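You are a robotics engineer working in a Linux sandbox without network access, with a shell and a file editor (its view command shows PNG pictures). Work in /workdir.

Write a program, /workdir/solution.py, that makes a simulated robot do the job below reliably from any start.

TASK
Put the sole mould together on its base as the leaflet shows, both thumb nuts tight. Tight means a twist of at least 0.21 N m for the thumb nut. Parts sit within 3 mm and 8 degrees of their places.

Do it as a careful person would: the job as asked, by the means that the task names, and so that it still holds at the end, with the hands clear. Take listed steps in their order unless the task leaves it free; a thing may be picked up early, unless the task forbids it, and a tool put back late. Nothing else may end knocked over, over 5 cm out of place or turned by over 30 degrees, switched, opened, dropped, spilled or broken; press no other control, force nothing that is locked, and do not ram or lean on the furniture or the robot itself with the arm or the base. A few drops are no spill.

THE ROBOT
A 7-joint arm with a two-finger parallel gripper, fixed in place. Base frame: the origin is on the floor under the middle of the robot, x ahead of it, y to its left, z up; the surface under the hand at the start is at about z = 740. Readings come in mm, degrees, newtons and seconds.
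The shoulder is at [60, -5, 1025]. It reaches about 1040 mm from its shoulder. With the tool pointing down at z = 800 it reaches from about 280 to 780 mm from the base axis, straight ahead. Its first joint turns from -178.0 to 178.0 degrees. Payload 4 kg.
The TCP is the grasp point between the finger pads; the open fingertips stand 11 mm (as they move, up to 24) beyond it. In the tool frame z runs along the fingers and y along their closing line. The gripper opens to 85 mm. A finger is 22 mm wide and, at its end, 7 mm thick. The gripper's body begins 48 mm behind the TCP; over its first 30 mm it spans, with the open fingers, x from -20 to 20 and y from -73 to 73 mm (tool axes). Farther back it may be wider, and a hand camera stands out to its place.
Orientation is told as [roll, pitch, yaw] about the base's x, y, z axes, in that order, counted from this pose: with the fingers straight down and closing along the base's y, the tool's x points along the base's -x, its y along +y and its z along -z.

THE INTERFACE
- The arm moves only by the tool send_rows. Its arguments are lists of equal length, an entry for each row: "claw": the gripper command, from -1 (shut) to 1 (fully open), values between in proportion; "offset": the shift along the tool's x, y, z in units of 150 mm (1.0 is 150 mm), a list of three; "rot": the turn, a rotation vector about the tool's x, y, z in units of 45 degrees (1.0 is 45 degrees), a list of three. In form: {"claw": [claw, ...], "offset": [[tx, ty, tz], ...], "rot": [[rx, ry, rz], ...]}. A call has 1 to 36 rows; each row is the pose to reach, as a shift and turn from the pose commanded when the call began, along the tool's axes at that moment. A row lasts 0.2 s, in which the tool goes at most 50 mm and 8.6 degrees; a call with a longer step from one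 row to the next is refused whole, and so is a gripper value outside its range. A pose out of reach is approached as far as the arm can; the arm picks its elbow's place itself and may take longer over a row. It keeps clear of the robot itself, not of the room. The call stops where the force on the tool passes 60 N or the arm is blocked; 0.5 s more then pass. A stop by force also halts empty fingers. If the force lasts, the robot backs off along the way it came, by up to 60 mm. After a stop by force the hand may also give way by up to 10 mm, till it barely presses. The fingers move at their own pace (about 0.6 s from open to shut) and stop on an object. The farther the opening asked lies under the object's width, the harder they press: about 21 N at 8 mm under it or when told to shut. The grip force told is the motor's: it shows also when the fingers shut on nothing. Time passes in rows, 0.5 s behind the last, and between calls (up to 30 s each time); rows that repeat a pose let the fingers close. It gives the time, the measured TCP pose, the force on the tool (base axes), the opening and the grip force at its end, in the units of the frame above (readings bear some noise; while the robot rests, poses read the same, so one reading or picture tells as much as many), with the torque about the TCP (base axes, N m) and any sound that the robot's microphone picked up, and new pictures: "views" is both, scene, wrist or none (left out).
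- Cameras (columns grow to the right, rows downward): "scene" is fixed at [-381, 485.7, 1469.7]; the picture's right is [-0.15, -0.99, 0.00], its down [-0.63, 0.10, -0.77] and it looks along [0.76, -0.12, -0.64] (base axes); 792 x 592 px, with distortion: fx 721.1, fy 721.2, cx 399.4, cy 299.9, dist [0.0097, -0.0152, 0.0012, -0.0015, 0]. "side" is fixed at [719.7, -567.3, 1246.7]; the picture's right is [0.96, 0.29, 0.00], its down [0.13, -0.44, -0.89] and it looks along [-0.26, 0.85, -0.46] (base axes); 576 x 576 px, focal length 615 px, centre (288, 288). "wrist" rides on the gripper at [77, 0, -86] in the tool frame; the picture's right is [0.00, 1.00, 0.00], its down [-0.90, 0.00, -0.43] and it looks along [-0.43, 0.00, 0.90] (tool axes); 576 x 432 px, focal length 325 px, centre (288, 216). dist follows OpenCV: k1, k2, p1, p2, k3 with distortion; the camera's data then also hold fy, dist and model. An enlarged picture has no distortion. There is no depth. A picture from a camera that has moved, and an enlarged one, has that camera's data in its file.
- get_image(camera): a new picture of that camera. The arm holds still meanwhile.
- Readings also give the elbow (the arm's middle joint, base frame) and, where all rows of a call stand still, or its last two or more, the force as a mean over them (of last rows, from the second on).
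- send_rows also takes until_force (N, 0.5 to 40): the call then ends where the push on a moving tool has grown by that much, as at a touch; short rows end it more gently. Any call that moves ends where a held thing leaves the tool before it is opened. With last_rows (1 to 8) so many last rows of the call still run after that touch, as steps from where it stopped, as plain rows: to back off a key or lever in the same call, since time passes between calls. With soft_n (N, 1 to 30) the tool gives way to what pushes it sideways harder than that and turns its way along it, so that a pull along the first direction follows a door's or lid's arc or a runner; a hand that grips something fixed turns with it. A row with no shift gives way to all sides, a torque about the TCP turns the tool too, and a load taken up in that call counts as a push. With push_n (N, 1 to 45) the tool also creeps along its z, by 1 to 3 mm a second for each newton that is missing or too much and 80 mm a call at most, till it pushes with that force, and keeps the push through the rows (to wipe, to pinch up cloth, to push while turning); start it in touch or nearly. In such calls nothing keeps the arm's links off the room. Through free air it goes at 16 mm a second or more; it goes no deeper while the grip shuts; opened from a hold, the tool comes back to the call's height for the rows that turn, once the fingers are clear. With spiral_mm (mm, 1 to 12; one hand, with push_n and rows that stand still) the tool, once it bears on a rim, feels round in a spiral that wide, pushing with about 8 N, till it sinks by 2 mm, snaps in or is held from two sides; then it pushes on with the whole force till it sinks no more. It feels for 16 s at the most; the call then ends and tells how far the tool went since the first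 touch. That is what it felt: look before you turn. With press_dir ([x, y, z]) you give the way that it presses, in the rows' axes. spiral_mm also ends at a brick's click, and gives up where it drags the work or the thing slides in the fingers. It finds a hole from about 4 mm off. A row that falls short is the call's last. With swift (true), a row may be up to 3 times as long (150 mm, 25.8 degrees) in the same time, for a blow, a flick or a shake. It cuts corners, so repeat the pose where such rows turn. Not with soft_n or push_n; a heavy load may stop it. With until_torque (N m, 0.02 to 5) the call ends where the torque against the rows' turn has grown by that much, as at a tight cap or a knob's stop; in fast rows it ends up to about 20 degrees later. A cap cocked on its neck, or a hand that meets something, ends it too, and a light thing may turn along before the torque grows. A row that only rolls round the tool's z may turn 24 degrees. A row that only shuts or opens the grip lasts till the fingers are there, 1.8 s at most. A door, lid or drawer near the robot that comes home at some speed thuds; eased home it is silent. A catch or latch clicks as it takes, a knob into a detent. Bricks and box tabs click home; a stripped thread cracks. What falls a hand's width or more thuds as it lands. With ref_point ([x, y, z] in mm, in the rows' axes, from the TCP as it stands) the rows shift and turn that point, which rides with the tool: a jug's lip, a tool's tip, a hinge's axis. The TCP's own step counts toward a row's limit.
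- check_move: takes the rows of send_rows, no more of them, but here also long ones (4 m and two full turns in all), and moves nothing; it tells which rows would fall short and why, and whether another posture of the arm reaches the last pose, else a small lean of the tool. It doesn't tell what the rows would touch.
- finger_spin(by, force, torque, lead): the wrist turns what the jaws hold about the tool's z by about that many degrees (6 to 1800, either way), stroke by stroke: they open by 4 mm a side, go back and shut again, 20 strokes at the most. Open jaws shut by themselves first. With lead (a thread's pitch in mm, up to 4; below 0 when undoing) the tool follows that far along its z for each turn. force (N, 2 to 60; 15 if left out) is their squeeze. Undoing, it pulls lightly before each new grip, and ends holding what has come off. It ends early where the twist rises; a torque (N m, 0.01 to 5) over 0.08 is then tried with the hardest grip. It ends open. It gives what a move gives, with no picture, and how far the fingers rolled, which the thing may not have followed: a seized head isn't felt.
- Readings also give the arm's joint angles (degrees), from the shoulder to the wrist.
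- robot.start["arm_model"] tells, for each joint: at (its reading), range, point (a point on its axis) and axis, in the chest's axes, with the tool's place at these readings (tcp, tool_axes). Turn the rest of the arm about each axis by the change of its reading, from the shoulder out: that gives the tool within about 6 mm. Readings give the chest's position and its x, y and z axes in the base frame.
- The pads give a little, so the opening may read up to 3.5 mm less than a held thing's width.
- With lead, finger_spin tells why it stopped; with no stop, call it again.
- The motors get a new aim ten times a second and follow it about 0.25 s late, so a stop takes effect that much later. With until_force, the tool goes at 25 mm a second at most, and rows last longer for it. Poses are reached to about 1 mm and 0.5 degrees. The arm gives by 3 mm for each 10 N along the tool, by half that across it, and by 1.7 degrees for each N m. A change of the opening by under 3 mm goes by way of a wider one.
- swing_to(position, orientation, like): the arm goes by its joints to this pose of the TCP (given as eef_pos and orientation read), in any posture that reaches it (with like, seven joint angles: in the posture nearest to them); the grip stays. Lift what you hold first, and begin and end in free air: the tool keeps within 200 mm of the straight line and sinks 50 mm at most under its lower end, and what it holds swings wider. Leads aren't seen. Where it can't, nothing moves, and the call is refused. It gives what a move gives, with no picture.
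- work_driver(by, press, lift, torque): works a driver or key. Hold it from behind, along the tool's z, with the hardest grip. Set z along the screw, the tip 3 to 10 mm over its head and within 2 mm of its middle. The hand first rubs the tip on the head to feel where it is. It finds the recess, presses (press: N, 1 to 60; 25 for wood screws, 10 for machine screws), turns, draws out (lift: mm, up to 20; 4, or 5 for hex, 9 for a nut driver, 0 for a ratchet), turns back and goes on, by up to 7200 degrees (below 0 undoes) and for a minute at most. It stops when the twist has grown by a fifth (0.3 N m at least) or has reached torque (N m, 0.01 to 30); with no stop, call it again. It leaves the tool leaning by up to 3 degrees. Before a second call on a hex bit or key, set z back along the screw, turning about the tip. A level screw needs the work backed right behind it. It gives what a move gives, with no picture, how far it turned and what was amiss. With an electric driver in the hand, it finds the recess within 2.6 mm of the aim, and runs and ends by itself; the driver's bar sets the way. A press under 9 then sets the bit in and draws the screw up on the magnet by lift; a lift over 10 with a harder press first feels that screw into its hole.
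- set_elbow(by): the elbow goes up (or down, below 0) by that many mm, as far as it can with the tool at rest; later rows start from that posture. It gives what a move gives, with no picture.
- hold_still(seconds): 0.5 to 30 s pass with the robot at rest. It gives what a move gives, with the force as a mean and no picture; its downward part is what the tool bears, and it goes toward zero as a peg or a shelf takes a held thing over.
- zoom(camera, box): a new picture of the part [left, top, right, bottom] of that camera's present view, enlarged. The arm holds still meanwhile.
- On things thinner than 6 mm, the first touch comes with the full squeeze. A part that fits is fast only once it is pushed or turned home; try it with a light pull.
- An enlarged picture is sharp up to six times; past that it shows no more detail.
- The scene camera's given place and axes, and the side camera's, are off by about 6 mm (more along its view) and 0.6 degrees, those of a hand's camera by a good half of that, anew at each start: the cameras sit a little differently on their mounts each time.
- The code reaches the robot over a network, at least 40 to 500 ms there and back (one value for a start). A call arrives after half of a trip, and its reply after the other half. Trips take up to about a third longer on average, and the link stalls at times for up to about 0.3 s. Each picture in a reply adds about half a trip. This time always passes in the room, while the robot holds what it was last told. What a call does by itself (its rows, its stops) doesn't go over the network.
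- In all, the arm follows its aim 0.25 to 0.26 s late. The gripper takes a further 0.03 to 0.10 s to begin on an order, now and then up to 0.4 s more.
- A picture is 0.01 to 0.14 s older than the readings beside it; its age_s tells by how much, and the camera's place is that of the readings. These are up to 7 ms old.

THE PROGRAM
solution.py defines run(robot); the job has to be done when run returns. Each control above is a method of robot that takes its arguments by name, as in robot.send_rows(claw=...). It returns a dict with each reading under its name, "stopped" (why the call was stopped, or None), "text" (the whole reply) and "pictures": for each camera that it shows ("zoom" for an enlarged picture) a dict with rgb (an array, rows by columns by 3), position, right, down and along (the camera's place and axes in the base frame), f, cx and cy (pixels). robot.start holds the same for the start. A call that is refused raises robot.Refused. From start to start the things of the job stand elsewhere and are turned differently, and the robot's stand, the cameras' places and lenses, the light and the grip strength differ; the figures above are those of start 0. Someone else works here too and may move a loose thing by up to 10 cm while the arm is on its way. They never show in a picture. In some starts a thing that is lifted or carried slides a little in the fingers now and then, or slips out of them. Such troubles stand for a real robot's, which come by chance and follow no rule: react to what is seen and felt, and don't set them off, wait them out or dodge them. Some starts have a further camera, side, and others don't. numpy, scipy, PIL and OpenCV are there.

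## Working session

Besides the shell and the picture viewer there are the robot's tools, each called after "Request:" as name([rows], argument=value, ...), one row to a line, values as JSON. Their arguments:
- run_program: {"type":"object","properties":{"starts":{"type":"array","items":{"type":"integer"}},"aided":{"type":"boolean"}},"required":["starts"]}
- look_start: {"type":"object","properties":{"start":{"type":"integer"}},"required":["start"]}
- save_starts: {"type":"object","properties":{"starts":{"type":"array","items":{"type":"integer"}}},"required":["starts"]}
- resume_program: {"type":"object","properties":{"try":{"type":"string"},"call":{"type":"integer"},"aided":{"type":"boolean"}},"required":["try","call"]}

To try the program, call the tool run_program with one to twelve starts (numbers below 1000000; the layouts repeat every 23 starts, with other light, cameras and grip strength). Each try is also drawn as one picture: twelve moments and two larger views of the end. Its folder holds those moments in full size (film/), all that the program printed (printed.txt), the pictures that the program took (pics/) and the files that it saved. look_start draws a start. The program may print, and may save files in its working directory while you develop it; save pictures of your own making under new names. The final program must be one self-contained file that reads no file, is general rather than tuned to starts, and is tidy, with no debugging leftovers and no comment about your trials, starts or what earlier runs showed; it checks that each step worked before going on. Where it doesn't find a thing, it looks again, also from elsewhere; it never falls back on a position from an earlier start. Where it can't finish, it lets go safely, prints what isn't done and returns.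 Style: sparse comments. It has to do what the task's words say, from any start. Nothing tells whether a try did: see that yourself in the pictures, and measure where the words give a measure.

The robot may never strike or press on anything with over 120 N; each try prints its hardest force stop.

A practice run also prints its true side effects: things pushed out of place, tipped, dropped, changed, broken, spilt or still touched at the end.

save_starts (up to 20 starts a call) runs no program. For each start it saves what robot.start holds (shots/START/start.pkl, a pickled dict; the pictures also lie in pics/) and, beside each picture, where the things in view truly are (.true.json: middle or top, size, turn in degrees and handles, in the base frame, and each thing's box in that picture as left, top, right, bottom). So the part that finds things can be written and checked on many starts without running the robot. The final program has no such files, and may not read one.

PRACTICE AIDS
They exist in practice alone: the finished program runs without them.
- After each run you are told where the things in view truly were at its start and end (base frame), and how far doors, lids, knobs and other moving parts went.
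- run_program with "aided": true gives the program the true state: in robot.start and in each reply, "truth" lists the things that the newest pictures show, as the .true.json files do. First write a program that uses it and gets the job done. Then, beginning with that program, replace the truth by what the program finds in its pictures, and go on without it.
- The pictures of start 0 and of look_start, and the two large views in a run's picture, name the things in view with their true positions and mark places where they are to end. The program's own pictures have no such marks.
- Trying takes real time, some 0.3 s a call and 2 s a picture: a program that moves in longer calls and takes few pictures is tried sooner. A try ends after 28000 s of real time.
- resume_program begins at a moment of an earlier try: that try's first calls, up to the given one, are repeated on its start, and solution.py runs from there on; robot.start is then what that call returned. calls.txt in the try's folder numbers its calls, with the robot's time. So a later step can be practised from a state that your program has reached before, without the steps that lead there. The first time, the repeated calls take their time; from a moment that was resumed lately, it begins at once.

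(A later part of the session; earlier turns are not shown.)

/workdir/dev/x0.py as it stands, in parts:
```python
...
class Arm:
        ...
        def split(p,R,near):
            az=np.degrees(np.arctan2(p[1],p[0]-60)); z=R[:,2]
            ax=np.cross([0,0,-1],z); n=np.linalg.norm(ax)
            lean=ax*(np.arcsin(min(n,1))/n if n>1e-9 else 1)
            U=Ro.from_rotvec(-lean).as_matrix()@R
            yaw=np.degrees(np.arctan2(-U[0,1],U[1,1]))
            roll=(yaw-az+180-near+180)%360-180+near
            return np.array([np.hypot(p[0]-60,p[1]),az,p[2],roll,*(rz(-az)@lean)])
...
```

```bash
cd /workdir/dev; cat f_job.py
```

```text
# ---------------------------------------------------------------- the job

ANY_HEIGHT = LEVEL + [0, 0, 6, 0, 0, 0]
SEARCH_ORDER = (RACK, LID, RED, BLUE, WAIST, BALL, HEEL, TOE, NUT, BUSH, CORE, PLUG, PIN, WASHER)
CARRY_HEIGHT = 84
THREAD, PITCH, TIGHT, FIRM = 6.5, 1.25, 0.25, 0.31
ASIDE = [np.zeros(2)] * 2 + [*disc(0.8)[::8], *disc(1.6)[3::6], *disc(2.5)[::4]]


class Job:
    def __init__(self, robot):
        self.robot, self.arm = robot, Arm(robot)
        self.mount, self.light, self.table = np.eye(4), None, 740.0
        self.things, self.fumbles, self.held, self.regrip, self.tight = [], [], None, None, {}
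        self.ground, self.last_grip = np.zeros((441, 421), np.uint8), self.arm.pose
        first = robot.start['pictures']['wrist']
        self.setback = ((self.arm.pose @ CAMERA)[2, 3] - first['position'][2]) / first['along'][2]

    # ------------------------------------------------------------ moving and looking

    def hanging(self, T):
        """How far the fingers, or what they hold, reach under the TCP."""
        points = [[0, 0, 26]]
        if self.arm.load:
            points += [p for prism in self.held.shape.prisms for z in (prism.low, prism.high)
                       for p in apply(self.held.place, lifted(prism.outline, z))]
        return T[2, 3] - apply(T, points)[:, 2].min()

    def clear(self, T):
        """The pose, raised till it clears all that is on the table."""
        return raised(T, max(0, self.table + CARRY_HEIGHT + self.hanging(T) - T[2, 3]))

    def unwind(self):
        """Brings a contorted arm back into its plain posture, high over the table."""
        arm = self.arm
        arm.follow(arm.route([within_reach(raised(self.clear(arm.aim), 100))], 24))
        plain = [raised(self.clear(tool_pose(polar(r, azimuth(arm.aim[:3, 3]), self.table), 0)), 130) for r in (480, 600)]
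        for T in [arm.aim, *plain] if strain(arm.aim) < 0.8 else plain:
            if arm.swing(T) and not arm.contorted():
                break

    def way_to(self, goal):
        """A route clear of the table. Where the wrist would come straight on it, the fingers point down in between."""
        arm, step = self.arm, 24 if self.arm.load else 42
        start, end = ([self.clear(T)] * int(self.clear(T)[2, 3] > T[2, 3] + 1) for T in (arm.aim, goal))
        poses = arm.route([*start, *end, goal], step)
        bends = [posture(T)[1][5] for T in poses]
        if min(bends) < min(32, bends[0] - 8, bends[-1] - 8):
            upright = [self.clear(tool_pose(T[:3, 3], roll_of(T))) for T in (*(start or [arm.aim]), *(end or [goal]))]
            return arm.route([*start, *upright, *end, goal], step)
        return poses

    def move(self, goal, opening=None):
        arm = self.arm
        for _ in range(3):
            if arm.contorted():
                self.unwind()
            short = arm.follow(self.way_to(goal), opening)
            if arm.reply['stopped']:
                raise Trouble('the arm was stopped on its way')
            arm.lift_elbow()
            if not short and (arm.load or not arm.contorted()):
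                break

    def view(self, picture):
        """The picture's view, its told place moved along its axis to where the hand carries the camera."""
        position = np.array(picture['position']) + self.setback * np.array(picture['along'])
        return View({**picture, 'position': position}, self.arm.width, self.mount, self.light)

    def look(self):
        view = self.view(self.robot.get_image(camera='wrist')['pictures']['wrist'])
        self.light = view.light
        self.arm.agree_with(view.tool)
        return view

    def look_from(self, T):
        self.move(self.clear(T))
        if not self.arm.load and self.arm.opening < 85:
            self.arm.grip(85)
        return self.look()

    def sweep(self, height=230):
        """Pictures of the whole table, to both sides till it ends."""
        views, start = [], azimuth(self.robot.start['eef_pos'])
        for way in (1, -1):
            for k in range(way < 0, 6):
                angle, rings = np.clip(start + 30 * way * k, -100, 100), [(400, 25), (620, 33)]
                pair = [self.look_from(tool_pose(polar(r, angle, self.table + height), 0, tilt))
                        for r, tilt in rings[::1 - k % 2 * 2]]
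                views += pair
                ahead = np.array([polar(r, angle + way * a, self.table) for r in range(300, 850, 20) for a in (20, 25)])
                if way * angle == 100 or max(sample(view.colour('table'), view.project(ahead)).mean() for view in pair) < 0.04:
                    break
        return views

    def look_round(self, place):
        return [self.look_from(vantage(place, 270, roll, tilt)) for roll, tilt in ((-70, 0), (0, 16), (70, 0))]

    # ------------------------------------------------------------ keeping stock

    def survey(self):
        for height in (230, 190, 270):
            try:
                views = self.sweep(height)
                self.find_base(views)
                return self.take_stock(views)
            except Trouble as trouble:
                print(f'Looking again: {trouble}.')
        raise Stuck('the base was not found')

    def find_base(self, views):
        fits = [fit for view in views for fit in find(view, BASE, self.table, ANY_HEIGHT)]
        rough = fits or [fit for view in views for fit in find(view, ANY_BASE, self.table, ANY_HEIGHT)]
        if not rough:
            raise Trouble('the base is not in sight')
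        pose = max(rough, key=lambda f: f.quality * f.seen).pose
        for roll, tilt, aside in ((-105, 0, 0), (-35, 25, 45), (35, 0, -45), (105, 20, 0), (0, 12, -45), (0, 5, 45)):
            views.append(self.look_from(vantage(apply(pose, [0, 0, PLATE]), 250, roll, tilt) @ shift(y=aside)))
            for fit in find(views[-1], BASE, pose[2, 3], ANY_HEIGHT, pose[:3, 3], 130)[:1]:
                fits.append(fit)
                pose = flat(*fit.pose[:2, 3], self.table, heading(fit.pose))
        fits = [Fit(fit.view, BASE, fit.pose, [9, 9, 9, 2, 2, 2], span=2) for fit in fits if apart(fit.pose, pose) < 20]
        if len(fits) < 4:
            raise Trouble('the base is not seen clearly')
        mount, pose, miss = calibrate(fits)
        self.note('mount', round(self.setback, 1), len(fits), np.round(unscrew(mount), 2).tolist(), pose[:3, 3], round(heading(pose), 2), round(miss, 2))
        if miss > 1.5:
            raise Trouble('the views of the base disagree')
        self.mount, self.table, self.base = mount, pose[2, 3], Thing(BASE, pose)
        self.things = [self.base]
        for view in views:
            view.remount(self.mount)

    def of(self, shape, loose=True):
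        return [t for t in self.things if t.shape is shape and not (loose and t.host)]

    def missing(self, shape):
        wanted = max(1, sum(step[0] is shape for step in STEPS))
        return wanted > len(self.of(shape, False)) + bool(self.arm.load and self.held.shape is shape)

    def taken(self, pose):
        """Whether a known thing fills that place."""
        return any(cv2.pointPolygonTest(prism.outline.astype(np.float32), point[:2].tolist(), True) > -3 and point[2] < prism.high - 2
                   for thing in self.things if thing.shape is not RACK or pose[2, 3] < self.table + 2
                   for point in [apply(inv(thing.pose), pose[:3, 3])] for prism in thing.shape.prisms)

    def floor(self, shape, pose):
        """The height under which a part in a hole is out of sight."""
        return self.table + 20 if shape is PIN and pose[2, 3] > self.table + 2 else 0

    def votes(self, views, shape, T):
        """How many of the views show the shape standing at that place."""
        return sum(bool(find(view, shape, T[2, 3], near=T[:3, 3], within=4, floor=self.floor(shape, T))) for view in views)

    def racked(self, views, shape):
        """The slots of the rack that are seen to hold a part which isn't in stock."""
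        for T in (rack.pose @ shift(*slot) for rack in self.of(RACK) for slot in RACKED.get(shape, ())):
            if not self.taken(T) and any(self.votes([view], shape, T) for view in views):
                yield T

    def standing(self, views, shape, z):
        """The poses in which a part that isn't in stock is seen to stand on the height z, the sure ones first."""
        fits = []
        for view in views:
            fits += find(view, shape, z)
            yield from (fit.pose for fit in fits if fit.quality * fit.seen > 0.85 and not self.taken(fit.pose))
        yield from (fit.pose for fit in sorted(fits, key=lambda f: -f.quality * f.seen) if not self.taken(fit.pose))

    def take_stock(self, views):
        """Lists the parts that the views show, and what they show of the table."""
        for shape in SEARCH_ORDER:
            poses = chain(self.racked(views, shape), self.standing(views, shape, self.table))
            while self.missing(shape) and (pose := next(poses, None)) is not None:
                self.things.append(Thing(shape, pose))
        for view in views:
            _, uv = plan_view(view, GROUND_LOW, GROUND_LOW + GROUND_CELL * (np.array(self.ground.shape[::-1]) - 1), GROUND_CELL, self.table)
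            self.ground |= sample(view.colour('table'), uv) > 0.7
        for thing in self.things:
            stamp(self.ground, layers(thing.shape.face, thing.pose), GROUND_LOW, GROUND_CELL)
        solid = cv2.morphologyEx(self.ground, cv2.MORPH_CLOSE, np.ones((9, 9)))
        self.off_table = cv2.distanceTransform(1 - solid, cv2.DIST_L2, 3) * GROUND_CELL
        self.note('stock')

    def lookouts(self):
        """Sets of views with the places that they cover: round the hand and its last grip, then the whole table."""
        hand, grip, base = (np.r_[T[:2, 3], self.table] for T in (self.arm.pose, self.last_grip, self.base.pose))
        table = sorted((polar(r, a, self.table) for r in (450, 700) for a in range(-100, 101, 25)), key=lambda p: norm(p - hand))
        for height, first, second in ((200, hand, grip), (250, base, hand)):
            for place in (first, second) if norm(first - second) > 100 else (first,):
                yield self.look_round(place), [place]
            yield self.sweep(height), table

    def search(self, shape):
        """Looks for a missing part and takes it into stock."""
        for views, areas in self.lookouts():
            for pose in self.racked(views, shape):
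                return self.things.append(Thing(shape, pose))
            fits = []
            for area in areas:
                near = [view for view in views if norm(view.eye[:2] - area[:2]) < 350]
                if len(near) > 1 and all(fit.merit < 0.82 for fit in fits):
                    fits += Search(near, shape, self.things, self.relief(shift(*area))).best()
            self.note('found', shape.name, [(round(f.merit, 2), apply(f.pose, shape.middle), round(slant(f.pose))) for f in fits])
            if any(self.inspect(shape, fit.pose) for fit in sorted(fits, key=lambda f: -f.merit)[:3] if fit.merit > 0.5):
                return
            for z in (self.table, self.table + PLATE) if shape is PIN else (self.table,):
                for pose in islice((T for T in self.standing(views, shape, z) if self.votes(views, shape, T) > 1), 2):
                    if self.votes(self.look_round(pose[:3, 3]), shape, pose) > 1 + (shape is PIN):
                        return self.things.append(Thing(shape, pose)) if shape is PIN else self.admit(shape, pose)
        raise Stuck(f'the {shape.name} was not found')

    def inspect(self, shape, guess):
        """Looks closely at what may be a missing part; tells whether it was, and has been taken into stock."""
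        middle = apply(guess, shape.middle)
        views = [self.look_from(vantage(middle, 215 + 0.5 * shape.size, roll, tilt)) for roll, tilt in ((-85, -6), (0, 10), (85, -6))]
        search = Search(views, shape, self.things, self.relief(shift(*middle)))
        fits = search.turned(guess)
        if max(fit.merit for fit in fits) < 0.82:
            fits += [fit for fit in search.best(3) if apart(fit.pose, guess) < 80 + shape.size]
        best = max(fits, key=lambda f: f.merit)
        self.note('inspect', shape.name, [round(f.merit, 2) for f in fits], apply(best.pose, shape.middle), best.pose[:3, 2] * 100)
        # Beside what isn't table, such as the leaflet with its pictures of the parts, a find has to be surer.
        amid = search.relief.outside(disc(shape.size + 25, *apply(best.pose, shape.middle)[:2])).max() < 5
        found = best.merit > (0.6 if amid else 0.68)
        if found:
            mirrored = shape is PLUG and best.pose[:3, 2] @ guess[:3, 2] < 0
            self.admit(shape, flipped(shape, best.pose) if mirrored else best.pose)
        return found

    def magnify(self, place, reach):
        """An enlarged picture of a place, from above."""
        view = self.look_from(vantage(place, 170, 0, 20))
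        middle, half = view.project(place), reach * view.f / norm(place - view.eye)
        box = np.clip([middle - half, middle + half], 0, view.size).astype(int).ravel().tolist()
        return self.view(self.robot.zoom(camera='wrist', box=box)['pictures']['zoom'])

    def admit(self, shape, pose):
        """Takes a part back into stock, after making sure which end is which."""
        middle, on_end = apply(pose, shape.middle), abs(pose[2, 2]) > 0.7
        if shape is PLUG and on_end:
            top = middle + UP * shape.height / 2
            ink = lettering(self.magnify(top, 20), top)
            self.note('ink', ink)
            wrong = (ink > 0.06) != (pose[2, 2] > 0)
        elif shape is PIN and not on_end:
            lead = taper_lead(self.magnify(middle, 34), pose)
            self.note('taper', lead)
            wrong = lead < 0
        else:
            wrong = shape in REVERSIBLE and pose[2, 2] < 0
        pose = flipped(shape, pose) if wrong else pose
        relief = self.relief(pose)
        under = relief.under(apply(pose, shape.surface), relief.solid)
        floor = max(float(np.median(under)), self.table)
        level = slant(pose) < (12 if np.ptp(under) < 1 and shape.size < 60 else 2.5) and abs(middle[2] - floor - shape.middle[2]) < 3.5
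        if level and (floor < self.table + 1 or shape.drop):
            pose = flat(*middle[:2], floor, heading(pose)) @ shift(*-shape.middle[:2])
        elif np.ptp(relief.under(apply(pose, shape.surface), relief.wide)) < 1:
            pose = raised(pose, np.clip(floor - apply(pose, shape.corners)[:, 2].min(), -3, 3))
        self.things.append(Thing(shape, pose, fallen=not level or floor > self.table + 1))

    def relief(self, pose, without=None):
        return Relief([t for t in self.things if t is not without], pose[:3, 3], self.table, self.off_table, self.fumbles)

    def spot(self, thing, view, within):
        """Looks for a loose thing round its last place and takes over what is seen."""
        pose, others = thing.pose, [t for t in self.of(thing.shape) if t is not thing]
< truncated lines 268-343 >
...an', plan, direct)
            if plan.cost > BARRED:
                thing.fallen = True
                raise Trouble(f'the {shape.name} is hemmed in')
            if not self.sight(thing, raised(plan.pick(before), 110 if shape.reach > 50 else 75)):
                self.things.remove(thing)
                raise Trouble(f'the {shape.name} is not where it was')
            if apart(before, thing.pose) < 8 and (not shape.turns or abs(heading(inv(before) @ thing.pose)) < 8):
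                break
        self.grasp(thing, plan)
        return direct

    def grasp(self, thing, plan):
        arm, shape, pick = self.arm, thing.shape, plan.pick(thing.pose)
        self.things.remove(thing)
        self.fumbles.append(pick)
        arm.line(raised(pick, 40), opening=plan.opening)
        if arm.line(raised(pick, -0.6 * shape.drop), step=3, until_force=5) and arm.pose[2, 3] > pick[2, 3] + 3:
            raise Trouble(f'the fingers met something beside the {shape.name}')
        arm.grip(0)
        self.note('grip', pick)
        if not -4.5 - 0.25 * plan.width * thing.fallen < arm.width - plan.width < 5 + 3 * thing.fallen:
            arm.grip(plan.opening)
            raise Trouble(f'the fingers missed the {shape.name}')
        self.last_grip = self.fumbles.pop()
        self.held = Thing(shape, inv(arm.pose) @ pick @ inv(plan.grip), fallen=thing.fallen)
        arm.load = arm.width

    def stand_up(self, thing):
        """Lays a fallen part down again, upright or else a quarter turn nearer to that."""
        plan = Regrip(thing.shape, thing.pose, self.relief(thing.pose), self.relief(thing.pose, thing))
        if plan.cost > BARRED:
            self.things.remove(thing)
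            raise Trouble(f'the fallen {thing.shape.name} is out of reach')
        self.note('regrip', thing, plan)
        self.move(self.clear(plan.pick(thing.pose)), plan.opening)
        self.grasp(thing, plan)
        self.regrip = plan
        self.set_down()

    def see_held(self, view):
        """Renews the held part's place in the fingers; gives how far it has slid or swung in them."""
        shape, hold, slack = self.held.shape, self.held.place, [2, 2, 0.7, 1.5, 1.5, 3]
        best = Fit(view, shape, view.tool @ hold, slack)
        self.note('held', best, hold)
        pads, merit = shift(z=tip_reach(self.arm.width) - 6), best.support + 0.1
        for x, z, angle in product((0, -4, 4), (0, 2.5, 5, 8), (0, -3, 3, -7, 7, -13, 13)):
            doubt = (0.01 * (abs(x) + z) + 0.005 * abs(angle)) * min(1, 30 / shape.size)
            if merit < 1 - doubt:
                fit = Fit(view, shape, view.tool @ shift(x, 0, z) @ pads @ turn(y=angle) @ inv(pads) @ hold, slack)
                if fit.support - doubt > merit:
                    best, merit = fit, fit.support - doubt
                    self.note('slid', best, hold)
        self.held.place = inv(view.tool) @ best.pose
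        return unlike(shape, hold, self.held.place)

    def lower(self, goal, touches):
        """Lowers the held part by light touches, each a little aside of the last; gives how far it stays over the goal."""
        arm, entry, goal = self.arm, self.held.shape.entry, raised(goal, self.held.shape.drop)
        self.move(raised(goal, max(self.clear(goal)[2, 3], arm.aim[2, 3]) - goal[2, 3]))
        for height in (entry + 10, entry + 5):
            arm.line(raised(goal, height), step=10)
        if norm(arm.pose[:3, 3] - raised(goal, height)[:3, 3]) > 10:
            raise Trouble(f'the hand does not get down to the seat of the {self.held.shape.name}')
        centre, lowest, misses = np.zeros(2), entry, 0
        while misses < touches:
            aside = centre + ASIDE[misses]
            arm.line(shift(*aside, -3) @ goal, step=1.1, until_force=3.5)
            height = arm.pose[2, 3] - goal[2, 3]
            self.note('down', goal, aside)
            if height < 2:
                break
            centre, lowest, misses = (aside, height, 1) if height < lowest - 2.5 else (centre, lowest, misses + 1)
            if misses < touches:
                arm.follow([raised(arm.aim, 2.5), shift(*centre + ASIDE[misses], height + 2.5) @ goal], until_force=20)
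        return height

    def let_go(self, gap):
        arm = self.arm
        arm.line(raised(arm.aim, max(0, arm.pose[2, 3] - arm.aim[2, 3] - 0.5)))
        arm.grip(arm.load + gap + 1)
        closing = arm.aim[:3, 1]
        arm.line(shift(*70 * (UP - closing[2] * closing)) @ arm.aim)

    def free_poses(self, shape, rest):
        """Poses on bare table with room for the part and the fingers, the handiest first."""
        bare = cv2.morphologyEx(self.ground, cv2.MORPH_CLOSE, np.ones((3, 3)))
        for thing in self.things:
            stamp(bare, layers(thing.shape.face, thing.pose), GROUND_LOW, GROUND_CELL, 0)
        room, rated = cv2.distanceTransform(bare, cv2.DIST_L2, 3) * GROUND_CELL, []
        points = np.vstack([shape.surface[::1 + len(shape.surface) // 60], shape.middle])
        for r, angle, yaw in product(range(440, 700, 30), range(-100, 101, 4), range(0, 360, 30)):
            pose = flat(*polar(r, angle, self.table), azimuth(polar(r, angle, 0)) + yaw) @ rest
            clearance = sample(room, (apply(pose, points)[:, :2] - GROUND_LOW) / GROUND_CELL + 0.5)
            margin = min(clearance.min(), clearance[-1] - 20, 50)
            if margin > 12:
                rated.append((apart(pose, self.arm.pose) / 150 + abs(r - 550) / 80 + 80 / margin, pose))
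        return [pose for _, pose in sorted(rated, key=lambda option: option[0])]

    def set_down(self, seat=None):
        """Puts the held part on a free place of the table, so that it can go on from there."""
        arm, shape, hold = self.arm, self.held.shape, self.held.place
        rest, left = (self.regrip.rest, self.regrip.left) if self.held.fallen else (np.eye(4), 0)
        options = []
        for pose in self.free_poses(shape, rest)[:400]:
            if len(options) > 24 or len(options) > 5 and min(option[0] for option in options) < 5:
                break
            if max(strain(raised(pose @ inv(hold), z)) for z in (0, 90)) > 1.1:
                continue
            relief = self.relief(pose)
            cost = relief.cost(raised(pose @ inv(hold), shape.drop), arm.load + 4) + 0.05 * len(options)
            if cost < BARRED and seat is not None:
                cost += Plan(shape, pose, relief, seat, self.relief(seat)).cost
            elif cost < BARRED and left >= 1:
                cost += min(Regrip(shape, pose, relief, relief).cost - 12 * (left - 1), 60) / 2
            options.append((cost, pose))
        if not options:
            raise Stuck(f'there is no room for the {shape.name}')
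        cost, pose = min(options, key=lambda option: option[0])
        self.note('setdown', round(cost, 1), len(options), pose[:3, 3], round(radius(pose[:3, 3])), round(roll_of(pose @ inv(hold))))
        self.move(self.clear(pose @ inv(hold)))
        if not self.held.fallen:
            self.see_held(self.look())
        goal = pose @ inv(self.held.place)
        arm.line(raised(goal, 25))
        arm.line(raised(goal, -5), step=3, until_force=4)
        self.note('laid', goal)
        if not arm.reply['stopped'] and arm.pose[2, 3] > goal[2, 3] + 12:
            self.fumbles.append(goal)
            raise Trouble(f'the hand does not get down to the table with the {shape.name}')
        self.let_go(12)
        if self.held.fallen and not left:
            self.admit(shape, pose)
        elif not left or left >= 1 and not self.inspect(shape, pose):
            self.things.append(Thing(shape, pose, fallen=left > 0))

    def fetch(self, shape, seat):
        """Takes up a part in a grip that brings it to the seat."""
        for _ in range(8):
            if self.missing(shape):
                self.search(shape)
            thing = min(self.of(shape), key=lambda t: (not t.fallen, radius(t.pose[:3, 3])))
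            if thing.fallen:
                self.stand_up(thing)
            elif self.take(thing, seat):
                return
            else:
                self.set_down(seat)
        raise Trouble(f'no grip takes the {shape.name} to its seat')

    def put_in(self, shape, host, offset):
        """Brings a part to its seat on the host and leaves it there."""
        arm, thing = self.arm, Thing(shape, offset, host)
        if self.missing(shape) and apart(arm.pose, thing.pose) < 30 and all(self.seated(thing)):
            self.things.append(thing)
            return thing
        self.fetch(shape, thing.pose)
        for touches in (8, 20):
            _, seat, gap = drop_off(shape, host.pose @ offset, self.held.place, arm.load, self.relief(host.pose))
            place = inv(host.pose) @ seat
            view = self.look_from(seat @ inv(self.held.place))
            if self.see_held(view) > 8 and shape.reach > 50:
                raise Trouble(f'the {shape.name} has slid in the fingers')
            if not self.track_base(view):
                view = self.look_from(host.pose @ place @ inv(self.held.place))
                self.see_held(view)
                self.track(self.base, view)
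            if host is not self.base:
                self.track(host, view)
            if self.lower(host.pose @ place @ inv(self.held.place), touches) < min(2 + touches / 8, shape.entry - 3):
                break
        else:
            raise Trouble(f'the {shape.name} does not go in')
        self.let_go(gap)
        thing.place = place
        if not any(self.seated(thing)):
            raise Trouble(f'the {shape.name} is not in its seat')
        self.things.append(thing)
        return thing

    def seated(self, thing):
        """Tells, view by view, whether a part is seen in its seat."""
        place = thing.pose[:3, 3]
        for T in (self.arm.aim, vantage(place, 200, -60, 0), vantage(place, 200, 60, 0)):
            view = self.look_from(T)
            self.track(self.base, view, thing)
            height = 4 if thing.shape is NUT else 0.7
            fit = Fit(view, thing.shape, thing.pose, [1, 1, height, 1, 1, 1], self.screen(view, thing), floor=self.table + PLATE)
            self.note('placed', fit, thing)
            yield fit.quality > 0.5 and apart(fit.pose, thing.pose) < 2.5

    def tighten(self, nut, travel=np.inf):
        """Runs the nut down stroke by stroke, by that far or else till the twist shows that it is tight."""
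        arm, centre = self.arm, shift(*nut.pose[:3, 3])
        cost, angle, grip = stroke(centre, self.relief(centre))
        self.note('stroke', cost, angle, slant(grip @ DOWN), roll_of(centre @ grip))
        if cost > BARRED:
            raise Stuck('a thumb nut is out of reach')
        self.move(self.clear(centre @ grip), 46)
        arm.line(raised(centre @ grip, 3), step=5, until_force=8)
        heights, twists, bearing = [], [], nut in self.tight
        for _ in range(int(10 * 360 / angle)):
            fit = Fit(self.look(), NUT, centre, [0.3, 0.3, 3, 0.01, 0.01, 1])
            self.note('nut', fit, nut)
            if fit.quality > 0.5:
                heights.append(fit.pose[2, 3])
                centre = shift(*centre[:2, 3], heights[-1])
                nut.place = raised(nut.place, heights[-1] - nut.pose[2, 3])
                if heights[0] - heights[-1] > travel:
                    break
            arm.line(centre @ grip)
            arm.grip(0)
            if not 23 < arm.width < 31:
                arm.grip(46)
                raise Trouble('the fingers missed the thumb nut')
            if bearing:
                twists.append(self.twist(centre, grip, min(angle, 52)))
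                bearing = twists[-1] > 0.13
            else:
                arc = [centre @ shift(z=-PITCH * a / 360) @ turn(z=-a) @ grip for a in np.arange(7.5, angle + 1, 7.5)]
                bearing = arm.follow(arc, until_torque=0.14)
                self.note('turned', arc[-1], arm.reply['wrist_torque'], arm.reply['joint angles'][2::2])
            arm.grip(46)
            if twists and max(twists) > max(TIGHT, FIRM - 0.01 * len(twists)):
                self.tight[nut] = max(twists)
                break
            turned = (20 - heading(arm.aim @ inv(centre @ grip))) % 360 - 20
            back = np.linspace(turned, 0, int(abs(turned) / 22) + 2)[1:]
            arm.follow([centre @ turn(z=-a) @ grip for a in (*back, 0)], swift=True)
            arm.lift_elbow()
        else:
            raise Trouble('the thumb nut does not come tight')
        arm.line(raised(arm.aim, 70))

    def twist(self, centre, grip, angle):
        """Turns a nut that bears in small steps; gives the greatest twist that it has held at rest."""
        twists = [0.0]
        for turned in np.arange(3, angle, 3):
            self.arm.follow([centre @ turn(z=-turned) @ grip], until_force=40)
            twists.append(self.arm.reply['wrist_torque'][2])
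            if twists[-1] > FIRM:
                break
        self.note('twists', twists, self.arm.width, self.arm.reply['grip_force'], self.arm.force)
        return max(twists)

    def recover(self):
        self.move(self.clear(self.arm.aim))
        if self.arm.load:
            self.set_down()

    def insist(self, step, *arguments):
        for attempt in range(12):
            try:
                if attempt:
                    self.recover()
                return step(*arguments)
            except (Trouble, self.robot.Refused) as trouble:
                print(f'Trying again: {trouble}.')
        raise Stuck('a step has failed time and again')

    def assemble(self):
        for shape, host, offset in STEPS:
            self.note('step', shape)
            thing = self.insist(self.put_in, shape, self.of(host, False)[0], raised(offset, THREAD * (shape is NUT)))
            if shape is NUT and self.of(NUT):
                # One nut alone would lever the lid up: it stops short of its washer till the other one bears.
                self.insist(self.tighten, thing, THREAD - 1)
        second, first = thing, next(t for t in self.of(NUT, False) if t is not thing)
        for nut in (second, first, second):
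            self.insist(self.tighten, nut)

    def withdraw(self):
        """Lays down what is still held and takes the open hand well clear."""
        try:
            self.recover()
        except (Trouble, Stuck, self.robot.Refused):
            if self.arm.load:
                self.arm.line(raised(self.arm.aim, -300), step=5, until_force=4)
                self.let_go(12)
        self.arm.line(within_reach(raised(self.clear(self.arm.aim), 90)), opening=85)

    def undone(self):
        shapes = dict.fromkeys(step[0] for step in STEPS)
        short = [s.name for s in shapes if sum(step[0] is s for step in STEPS) > sum(bool(t.host) for t in self.of(s, False))]
        return [f'putting in the {name}' for name in short] + ['tightening the thumb nuts'] * (len(self.tight) < 2)

    def note(self, *args):
        pass
```

```bash
cd /workdir/dev; sed -n 264,348p f_job.py; cat g_run.py
```

```text
    def spot(self, thing, view, within):
        """Looks for a loose thing round its last place and takes over what is seen."""
        pose, others = thing.pose, [t for t in self.of(thing.shape) if t is not thing]
        fits = find(view, thing.shape, pose[2, 3], near=pose[:3, 3], within=within, floor=self.floor(thing.shape, pose))
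        fits = [fit for fit in fits if all(apart(fit.pose, t.pose) > 10 for t in others)]
        if fits:
            thing.place = min((fits[0].pose @ spin for spin in headings(thing.shape)), key=lambda T: abs(heading(inv(pose) @ T)))
        return bool(fits)

    def sight(self, thing, above):
        """Looks for a loose thing from above its grip and, as glare may hide it there, from another side."""
        before, roll = thing.pose, roll_of(above)
        for T in (above, vantage(before[:3, 3], 200 + 0.5 * thing.shape.size, roll - np.copysign(80, roll), 0)):
            view = self.look_from(T)
            if self.spot(thing, view, 8) or before[2, 3] < self.table + 2 and self.spot(thing, view, 130):
                self.note('seen', view, thing, before)
                if T is not above:
                    self.move(self.clear(above))
                return True
        return False

    def screen(self, view, thing, *more):
        """The pixels in which the fingers, their load or other parts of the mould hide the thing."""
        bodies = [t for t in (*self.things, *more) if (t.host or t.fallen) and t is not thing]
        if self.arm.load:
            bodies.append(Thing(self.held.shape, view.tool @ self.held.place))
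        return view.hidden(bodies, thing.pose[2, 3] + thing.shape.face.high)

    def track(self, thing, view, *more):
        """Renews the pose of the base or of a part on it; tells whether the view shows it well enough for that."""
        fit = Fit(view, thing.shape, thing.pose, hidden=self.screen(view, thing, *more), span=2 if thing.host else 3)
        self.note('track', fit, thing)
        if fit.quality < 0.6 or fit.seen < 0.06:
            return False
        change = unscrew(inv(thing.pose) @ fit.pose)
        trust = 1 if norm(change[:2]) > 2 else np.clip(2.5 * fit.seen, 0.4, 0.9)
        thing.place = thing.place @ screw(trust * change)
        return True

    def glimpses(self, view):
        """Poses of the tool near this view's from which the base shows past the load, the best first."""
        rated, wrist = [], posture(view.tool)[1][4]
        for x, y, z, roll in product((-110, -55, 0, 55, 110), (-110, -55, 0, 55, 110), (0, 60), (0, -40, 40)):
            T = self.clear(flat(*view.tool[:3, 3] + [x, y, z], roll) @ shift(*-view.tool[:3, 3]) @ view.tool)
            if strain(T) < 0.9 and abs(posture(T)[1][4] - wrist) < 45:
                other = view.moved(T)
                seen = other.edges(BASE, self.base.pose, self.screen(other, self.base))[1]
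                rated.append((norm([x, y, z, 2 * roll]) / 1000 - min(seen, 0.35), T))
        return [T for _, T in sorted(rated, key=lambda option: option[0])]

    def track_base(self, view):
        """Makes sure of the base's pose, from other sides if need be; tells whether this view did."""
        if self.track(self.base, view):
            return True
        for T in self.glimpses(view)[:4]:
            if self.track(self.base, self.look_from(T)):
                return False
        last = self.base.pose
        for view in self.look_round(last[:3, 3]):
            for guess in [fit.pose for fit in find(view, BASE, self.table, near=last[:3, 3], within=140)] + [last]:
                self.base.place = guess
                fit = Fit(view, BASE, guess, hidden=self.screen(view, self.base), span=8)
                if fit.quality > 0.7 and fit.seen > 0.2:
                    self.base.place = fit.pose
                    return False
        raise Trouble('the base is not where it was')

    # ------------------------------------------------------------ handling

    def take(self, thing, seat):
        """Grips the thing so that it can go to the seat; tells whether there was such a grip."""
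        shape = thing.shape
        for _ in range(3):
            before = thing.pose
            plan = Plan(shape, before, self.relief(before), seat, self.relief(seat, thing))
            direct = plan.cost < 10
            if not direct:
                plan = Plan(shape, before, self.relief(before))
            self.note('plan', plan, direct)
            if plan.cost > BARRED:
                thing.fallen = True
                raise Trouble(f'the {shape.name} is hemmed in')
            if not self.sight(thing, raised(plan.pick(before), 110 if shape.reach > 50 else 75)):
                self.things.remove(thing)


def run(robot):
    job = Job(robot)
    try:
        job.survey()
        job.assemble()
    except Exception as reason:
        print(f'Giving up: {reason}.')
    job.withdraw()
    if job.undone():
        print('Not done: ' + ', '.join(job.undone()) + '.')
    else:
        print('The mould is together; the thumb nuts hold {:.2f} and {:.2f} N m.'.format(*job.tight.values()))
```

```bash
cd /workdir; cut -c1-220 runs/042_start139/calls.txt | head -150; ls runs/042_start139/pics | head -90 | tr '\n' ' '
```

```text
1 4.3 s send_rows
2 4.4 s get_image
3 6.6 s send_rows
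4 6.7 s get_image
5 9.1 s send_rows
6 11.6 s send_rows
7 11.7 s get_image
8 13.8 s send_rows
9 13.9 s get_image
10 16.6 s send_rows
11 16.7 s get_image
12 19.8 s send_rows
13 19.9 s get_image
14 23.8 s send_rows
15 23.9 s get_image
16 26.1 s send_rows
17 26.2 s get_image
18 28.4 s send_rows
19 28.5 s get_image
20 30.6 s send_rows
21 30.7 s get_image
22 35.3 s send_rows
23 35.4 s get_image
24 38.6 s send_rows
25 38.8 s get_image
26 42.0 s send_rows
27 42.1 s get_image
28 45.3 s send_rows
29 45.4 s get_image
30 49.6 s send_rows
31 49.8 s get_image
32 51.7 s send_rows
33 52.0 s get_image
34 62.1 s send_rows
35 64.1 s set_elbow
36 64.2 s get_image
37 65.5 s send_rows
38 69.2 s send_rows
39 70.9 s send_rows
40 76.1 s send_rows
41 76.2 s get_image
42 77.4 s send_rows
43 79.2 s send_rows
44 80.3 s send_rows
45 85.0 s send_rows
46 86.0 s send_rows
47 87.2 s send_rows
48 88.7 s send_rows
49 89.7 s send_rows
50 91.2 s send_rows
51 91.3 s get_image
52 93.5 s send_rows
53 93.6 s get_image
54 95.0 s send_rows
55 98.6 s send_rows
56 99.8 s send_rows
57 102.7 s send_rows
58 102.8 s get_image
59 104.0 s send_rows
60 105.6 s send_rows
61 106.6 s send_rows
62 112.5 s send_rows
63 113.5 s send_rows
64 114.8 s send_rows
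65 116.2 s send_rows
66 117.2 s send_rows
67 118.7 s send_rows
68 118.8 s get_image
69 124.0 s send_rows
70 124.2 s get_image
71 125.5 s send_rows
72 129.1 s send_rows
73 130.6 s send_rows
74 136.7 s send_rows
75 136.9 s get_image
76 138.2 s send_rows
77 140.0 s send_rows
78 141.1 s send_rows
79 145.6 s send_rows
80 146.7 s send_rows
81 147.9 s send_rows
82 149.4 s send_rows
83 150.5 s send_rows
84 152.0 s send_rows
85 152.2 s get_image
86 156.5 s send_rows
87 156.6 s get_image
88 158.0 s send_rows
89 161.6 s send_rows
90 162.9 s send_rows
91 167.0 s send_rows
92 167.1 s get_image
93 168.3 s send_rows
94 170.1 s send_rows
95 171.2 s send_rows
96 175.6 s send_rows
97 176.7 s send_rows
98 177.9 s send_rows
99 179.3 s send_rows
100 180.3 s send_rows
101 181.6 s send_rows
102 181.7 s get_image
103 184.5 s send_rows
104 184.7 s get_image
105 186.5 s send_rows
106 190.2 s send_rows
107 191.4 s send_rows
108 196.9 s send_rows
109 197.1 s get_image
110 198.2 s send_rows
111 199.8 s send_rows
112 200.9 s send_rows
113 204.5 s send_rows
114 205.5 s send_rows
115 206.7 s send_rows
116 208.2 s send_rows
117 209.2 s send_rows
118 210.7 s send_rows
119 210.9 s get_image
120 213.4 s send_rows
121 213.5 s get_image
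122 214.9 s send_rows
123 218.5 s send_rows
124 219.7 s send_rows
125 223.6 s send_rows
126 223.7 s get_image
127 224.9 s send_rows
128 226.9 s send_rows
129 227.9 s send_rows
130 232.7 s send_rows
131 233.7 s send_rows
132 234.9 s send_rows
133 236.4 s send_rows
134 237.4 s send_rows
135 239.0 s send_rows
136 239.2 s get_image
137 243.1 s send_rows
138 243.2 s get_image
139 244.6 s send_rows
140 248.2 s send_rows
141 249.4 s send_rows
142 253.7 s send_rows
143 253.8 s get_image
144 255.1 s send_rows
145 257.2 s send_rows
146 258.2 s send_rows
147 263.2 s send_rows
148 264.2 s send_rows
149 265.5 s send_rows
150 266.9 s send_rows
000_scene.json 000_scene.png 000_side.json 000_side.png 000_wrist.json 000_wrist.png 002_wrist.json 002_wrist.png 005_wrist.json 005_wrist.png 008_wrist.json 008_wrist.png 011_wrist.json 011_wrist.png 013_wrist.json 013_wrist.png 016_wrist.json 016_wrist.png 019_wrist.json 019_wrist.png 021_wrist.json 021_wrist.png 023_wrist.json 023_wrist.png 026_wrist.json 026_wrist.png 028_wrist.json 028_wrist.png 031_wrist.json 031_wrist.png 033_wrist.json 033_wrist.png 036_wrist.json 036_wrist.png 038_wrist.json 038_wrist.png 041_wrist.json 041_wrist.png 045_wrist.json 045_wrist.png 052_wrist.json 052_wrist.png 064_wrist.json 064_wrist.png 066_wrist.json 066_wrist.png 072_wrist.json 072_wrist.png 085_wrist.json 085_wrist.png 087_wrist.json 087_wrist.png 094_wrist.json 094_wrist.png 105_wrist.json 105_wrist.png 108_wrist.json 108_wrist.png 114_wrist.json 114_wrist.png 125_wrist.json 125_wrist.png 127_wrist.json 127_wrist.png 134_wrist.json 134_wrist.png 145_wrist.json 145_wrist.png 147_wrist.json 147_wrist.png 153_wrist.json 153_wrist.png 164_wrist.json 164_wrist.png 166_wrist.json 166_wrist.png 172_wrist.json 172_wrist.png 183_wrist.json 183_wrist.png 185_wrist.json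 185_wrist.png 187_wrist.json 187_wrist.png 193_wrist.json 193_wrist.png 216_wrist.json 216_wrist.png 234_wrist.json 234_wrist.png 
```

View /workdir/runs/042_start139/film.png

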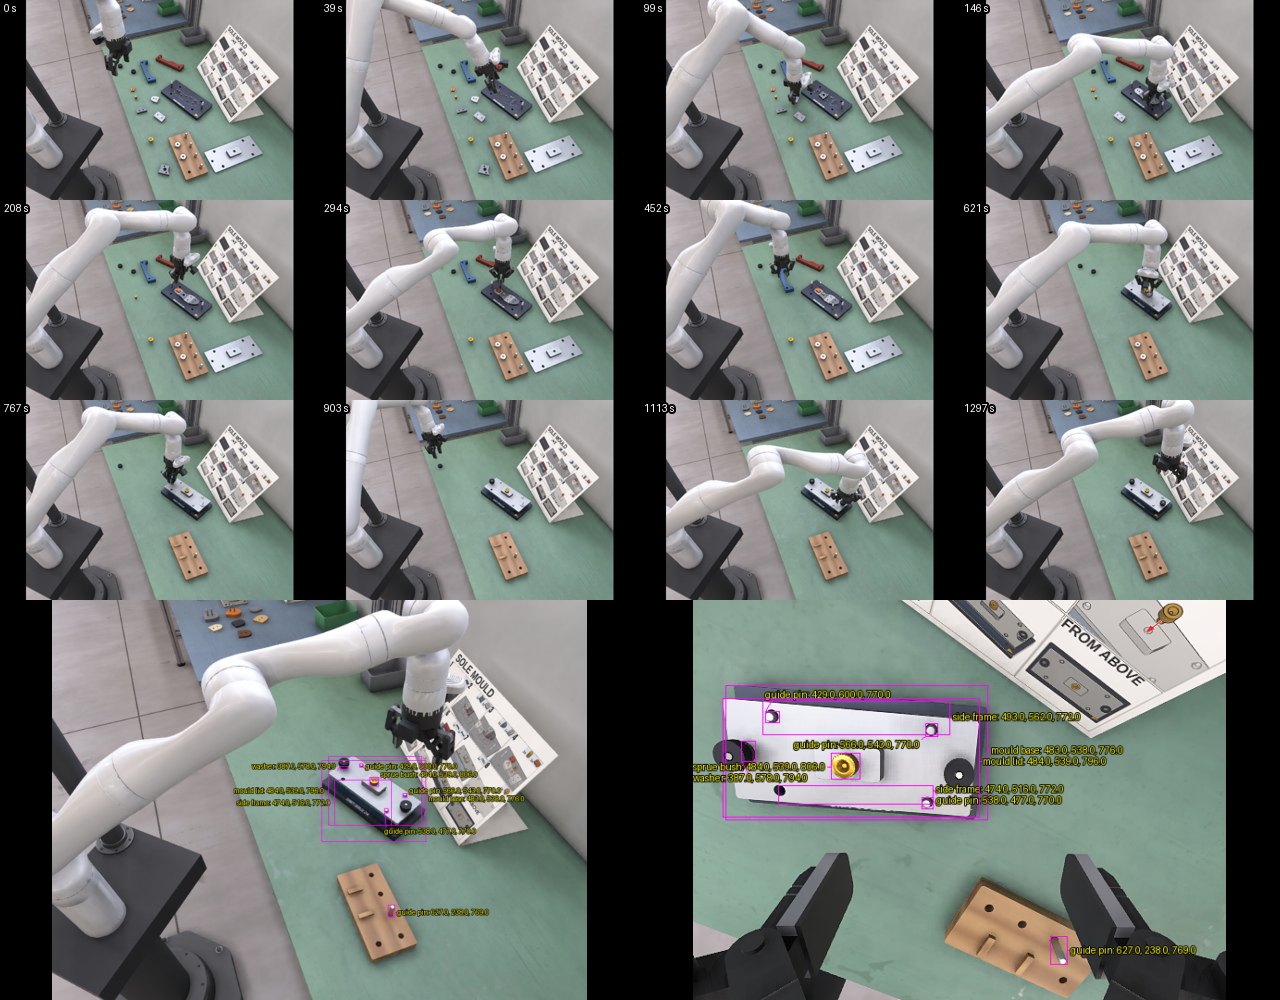

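```bash
cd /workdir; sed -n 150,260p runs/042_start139/calls.txt | tr '\n' ';'; cat > /tmp/sheet.py <<'E'
import sys,cv2,numpy as np,glob,os
run,lo,hi,out=sys.argv[1],int(sys.argv[2]),int(sys.argv[3]),sys.argv[4]
cols=int(sys.argv[5]) if len(sys.argv)>5 else 4
fs=[f for f in glob.glob(f'/workdir/runs/{run}/pics/*.png') if lo<=int(os.path.basename(f).split('_')[0])<=hi]
fs.sort(key=lambda f:int(os.path.basename(f).split('_')[0]))
ims=[]
w=1728//cols; h=w*3//4
for f in fs:
    im=cv2.resize(cv2.imread(f),(w,h),interpolation=cv2.INTER_AREA); cv2.putText(im,os.path.basename(f)[:-4],(4,18),0,0.6,(0,255,255),2); ims.append(im)
while len(ims)%cols: ims.append(np.zeros_like(ims[0]))
cv2.imwrite(out,np.vstack([np.hstack(ims[i:i+cols]) for i in range(0,len(ims),cols)]))
E
python3 /tmp/sheet.py 042_start139 147 300 /workdir/tmp/s.png
```

```text
150 266.9 s send_rows;151 268.0 s send_rows;152 269.4 s send_rows;153 269.5 s get_image;154 271.0 s send_rows;155 271.1 s get_image;156 273.6 s send_rows;157 273.8 s get_image;158 275.1 s send_rows;159 278.8 s send_rows;160 280.2 s send_rows;161 285.1 s send_rows;162 285.2 s get_image;163 286.8 s send_rows;164 288.9 s send_rows;165 289.9 s send_rows;166 293.3 s send_rows;167 294.3 s send_rows;168 296.4 s send_rows;169 297.4 s send_rows;170 299.2 s send_rows;171 300.3 s send_rows;172 302.1 s send_rows;173 303.2 s send_rows;174 305.1 s send_rows;175 306.2 s send_rows;176 308.1 s send_rows;177 309.1 s send_rows;178 311.2 s send_rows;179 312.3 s send_rows;180 314.2 s send_rows;181 319.9 s send_rows;182 321.7 s send_rows;183 321.9 s get_image;184 323.0 s send_rows;185 325.0 s send_rows;186 326.1 s send_rows;187 329.2 s send_rows;188 330.3 s send_rows;189 332.4 s send_rows;190 333.4 s send_rows;191 335.1 s send_rows;192 336.1 s send_rows;193 339.9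 s send_rows;194 341.0 s send_rows;195 342.6 s send_rows;196 344.1 s send_rows;197 345.1 s send_rows;198 346.7 s send_rows;199 346.9 s get_image;200 349.9 s send_rows;201 350.0 s get_image;202 351.3 s send_rows;203 355.0 s send_rows;204 356.4 s send_rows;205 360.9 s send_rows;206 361.0 s get_image;207 362.9 s send_rows;208 364.9 s send_rows;209 365.9 s send_rows;210 371.0 s send_rows;211 372.0 s send_rows;212 373.3 s send_rows;213 374.7 s send_rows;214 375.7 s send_rows;215 377.2 s send_rows;216 377.3 s get_image;217 381.2 s send_rows;218 381.4 s get_image;219 382.7 s send_rows;220 386.4 s send_rows;221 387.6 s send_rows;222 392.9 s send_rows;223 393.0 s get_image;224 394.4 s send_rows;225 396.4 s send_rows;226 397.5 s send_rows;227 402.7 s send_rows;228 403.7 s send_rows;229 405.5 s send_rows;230 406.9 s send_rows;231 408.0 s send_rows;232 409.4 s send_rows;233 409.5 s get_image;234 413.1 s send_rows;235 413.2 s get_image;236 414.7 s send_rows;237 418.1 s send_rows;238 419.5 s send_rows;239 423.8 s send_rows;240 425.2 s send_rows;241 425.4 s get_image;242 428.3 s send_rows;243 428.4 s get_image;244 431.3 s send_rows;245 433.1 s set_elbow;246 433.2 s get_image;247 441.1 s send_rows;248 441.2 s get_image;249 444.5 s send_rows;250 444.7 s get_image;251 448.0 s send_rows;252 448.1 s get_image;253 450.3 s send_rows;254 450.5 s get_image;255 452.0 s send_rows;256 455.7 s send_rows;257 457.1 s send_rows;258 461.2 s send_rows;259 461.3 s get_image;260 462.7 s send_rows;
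```

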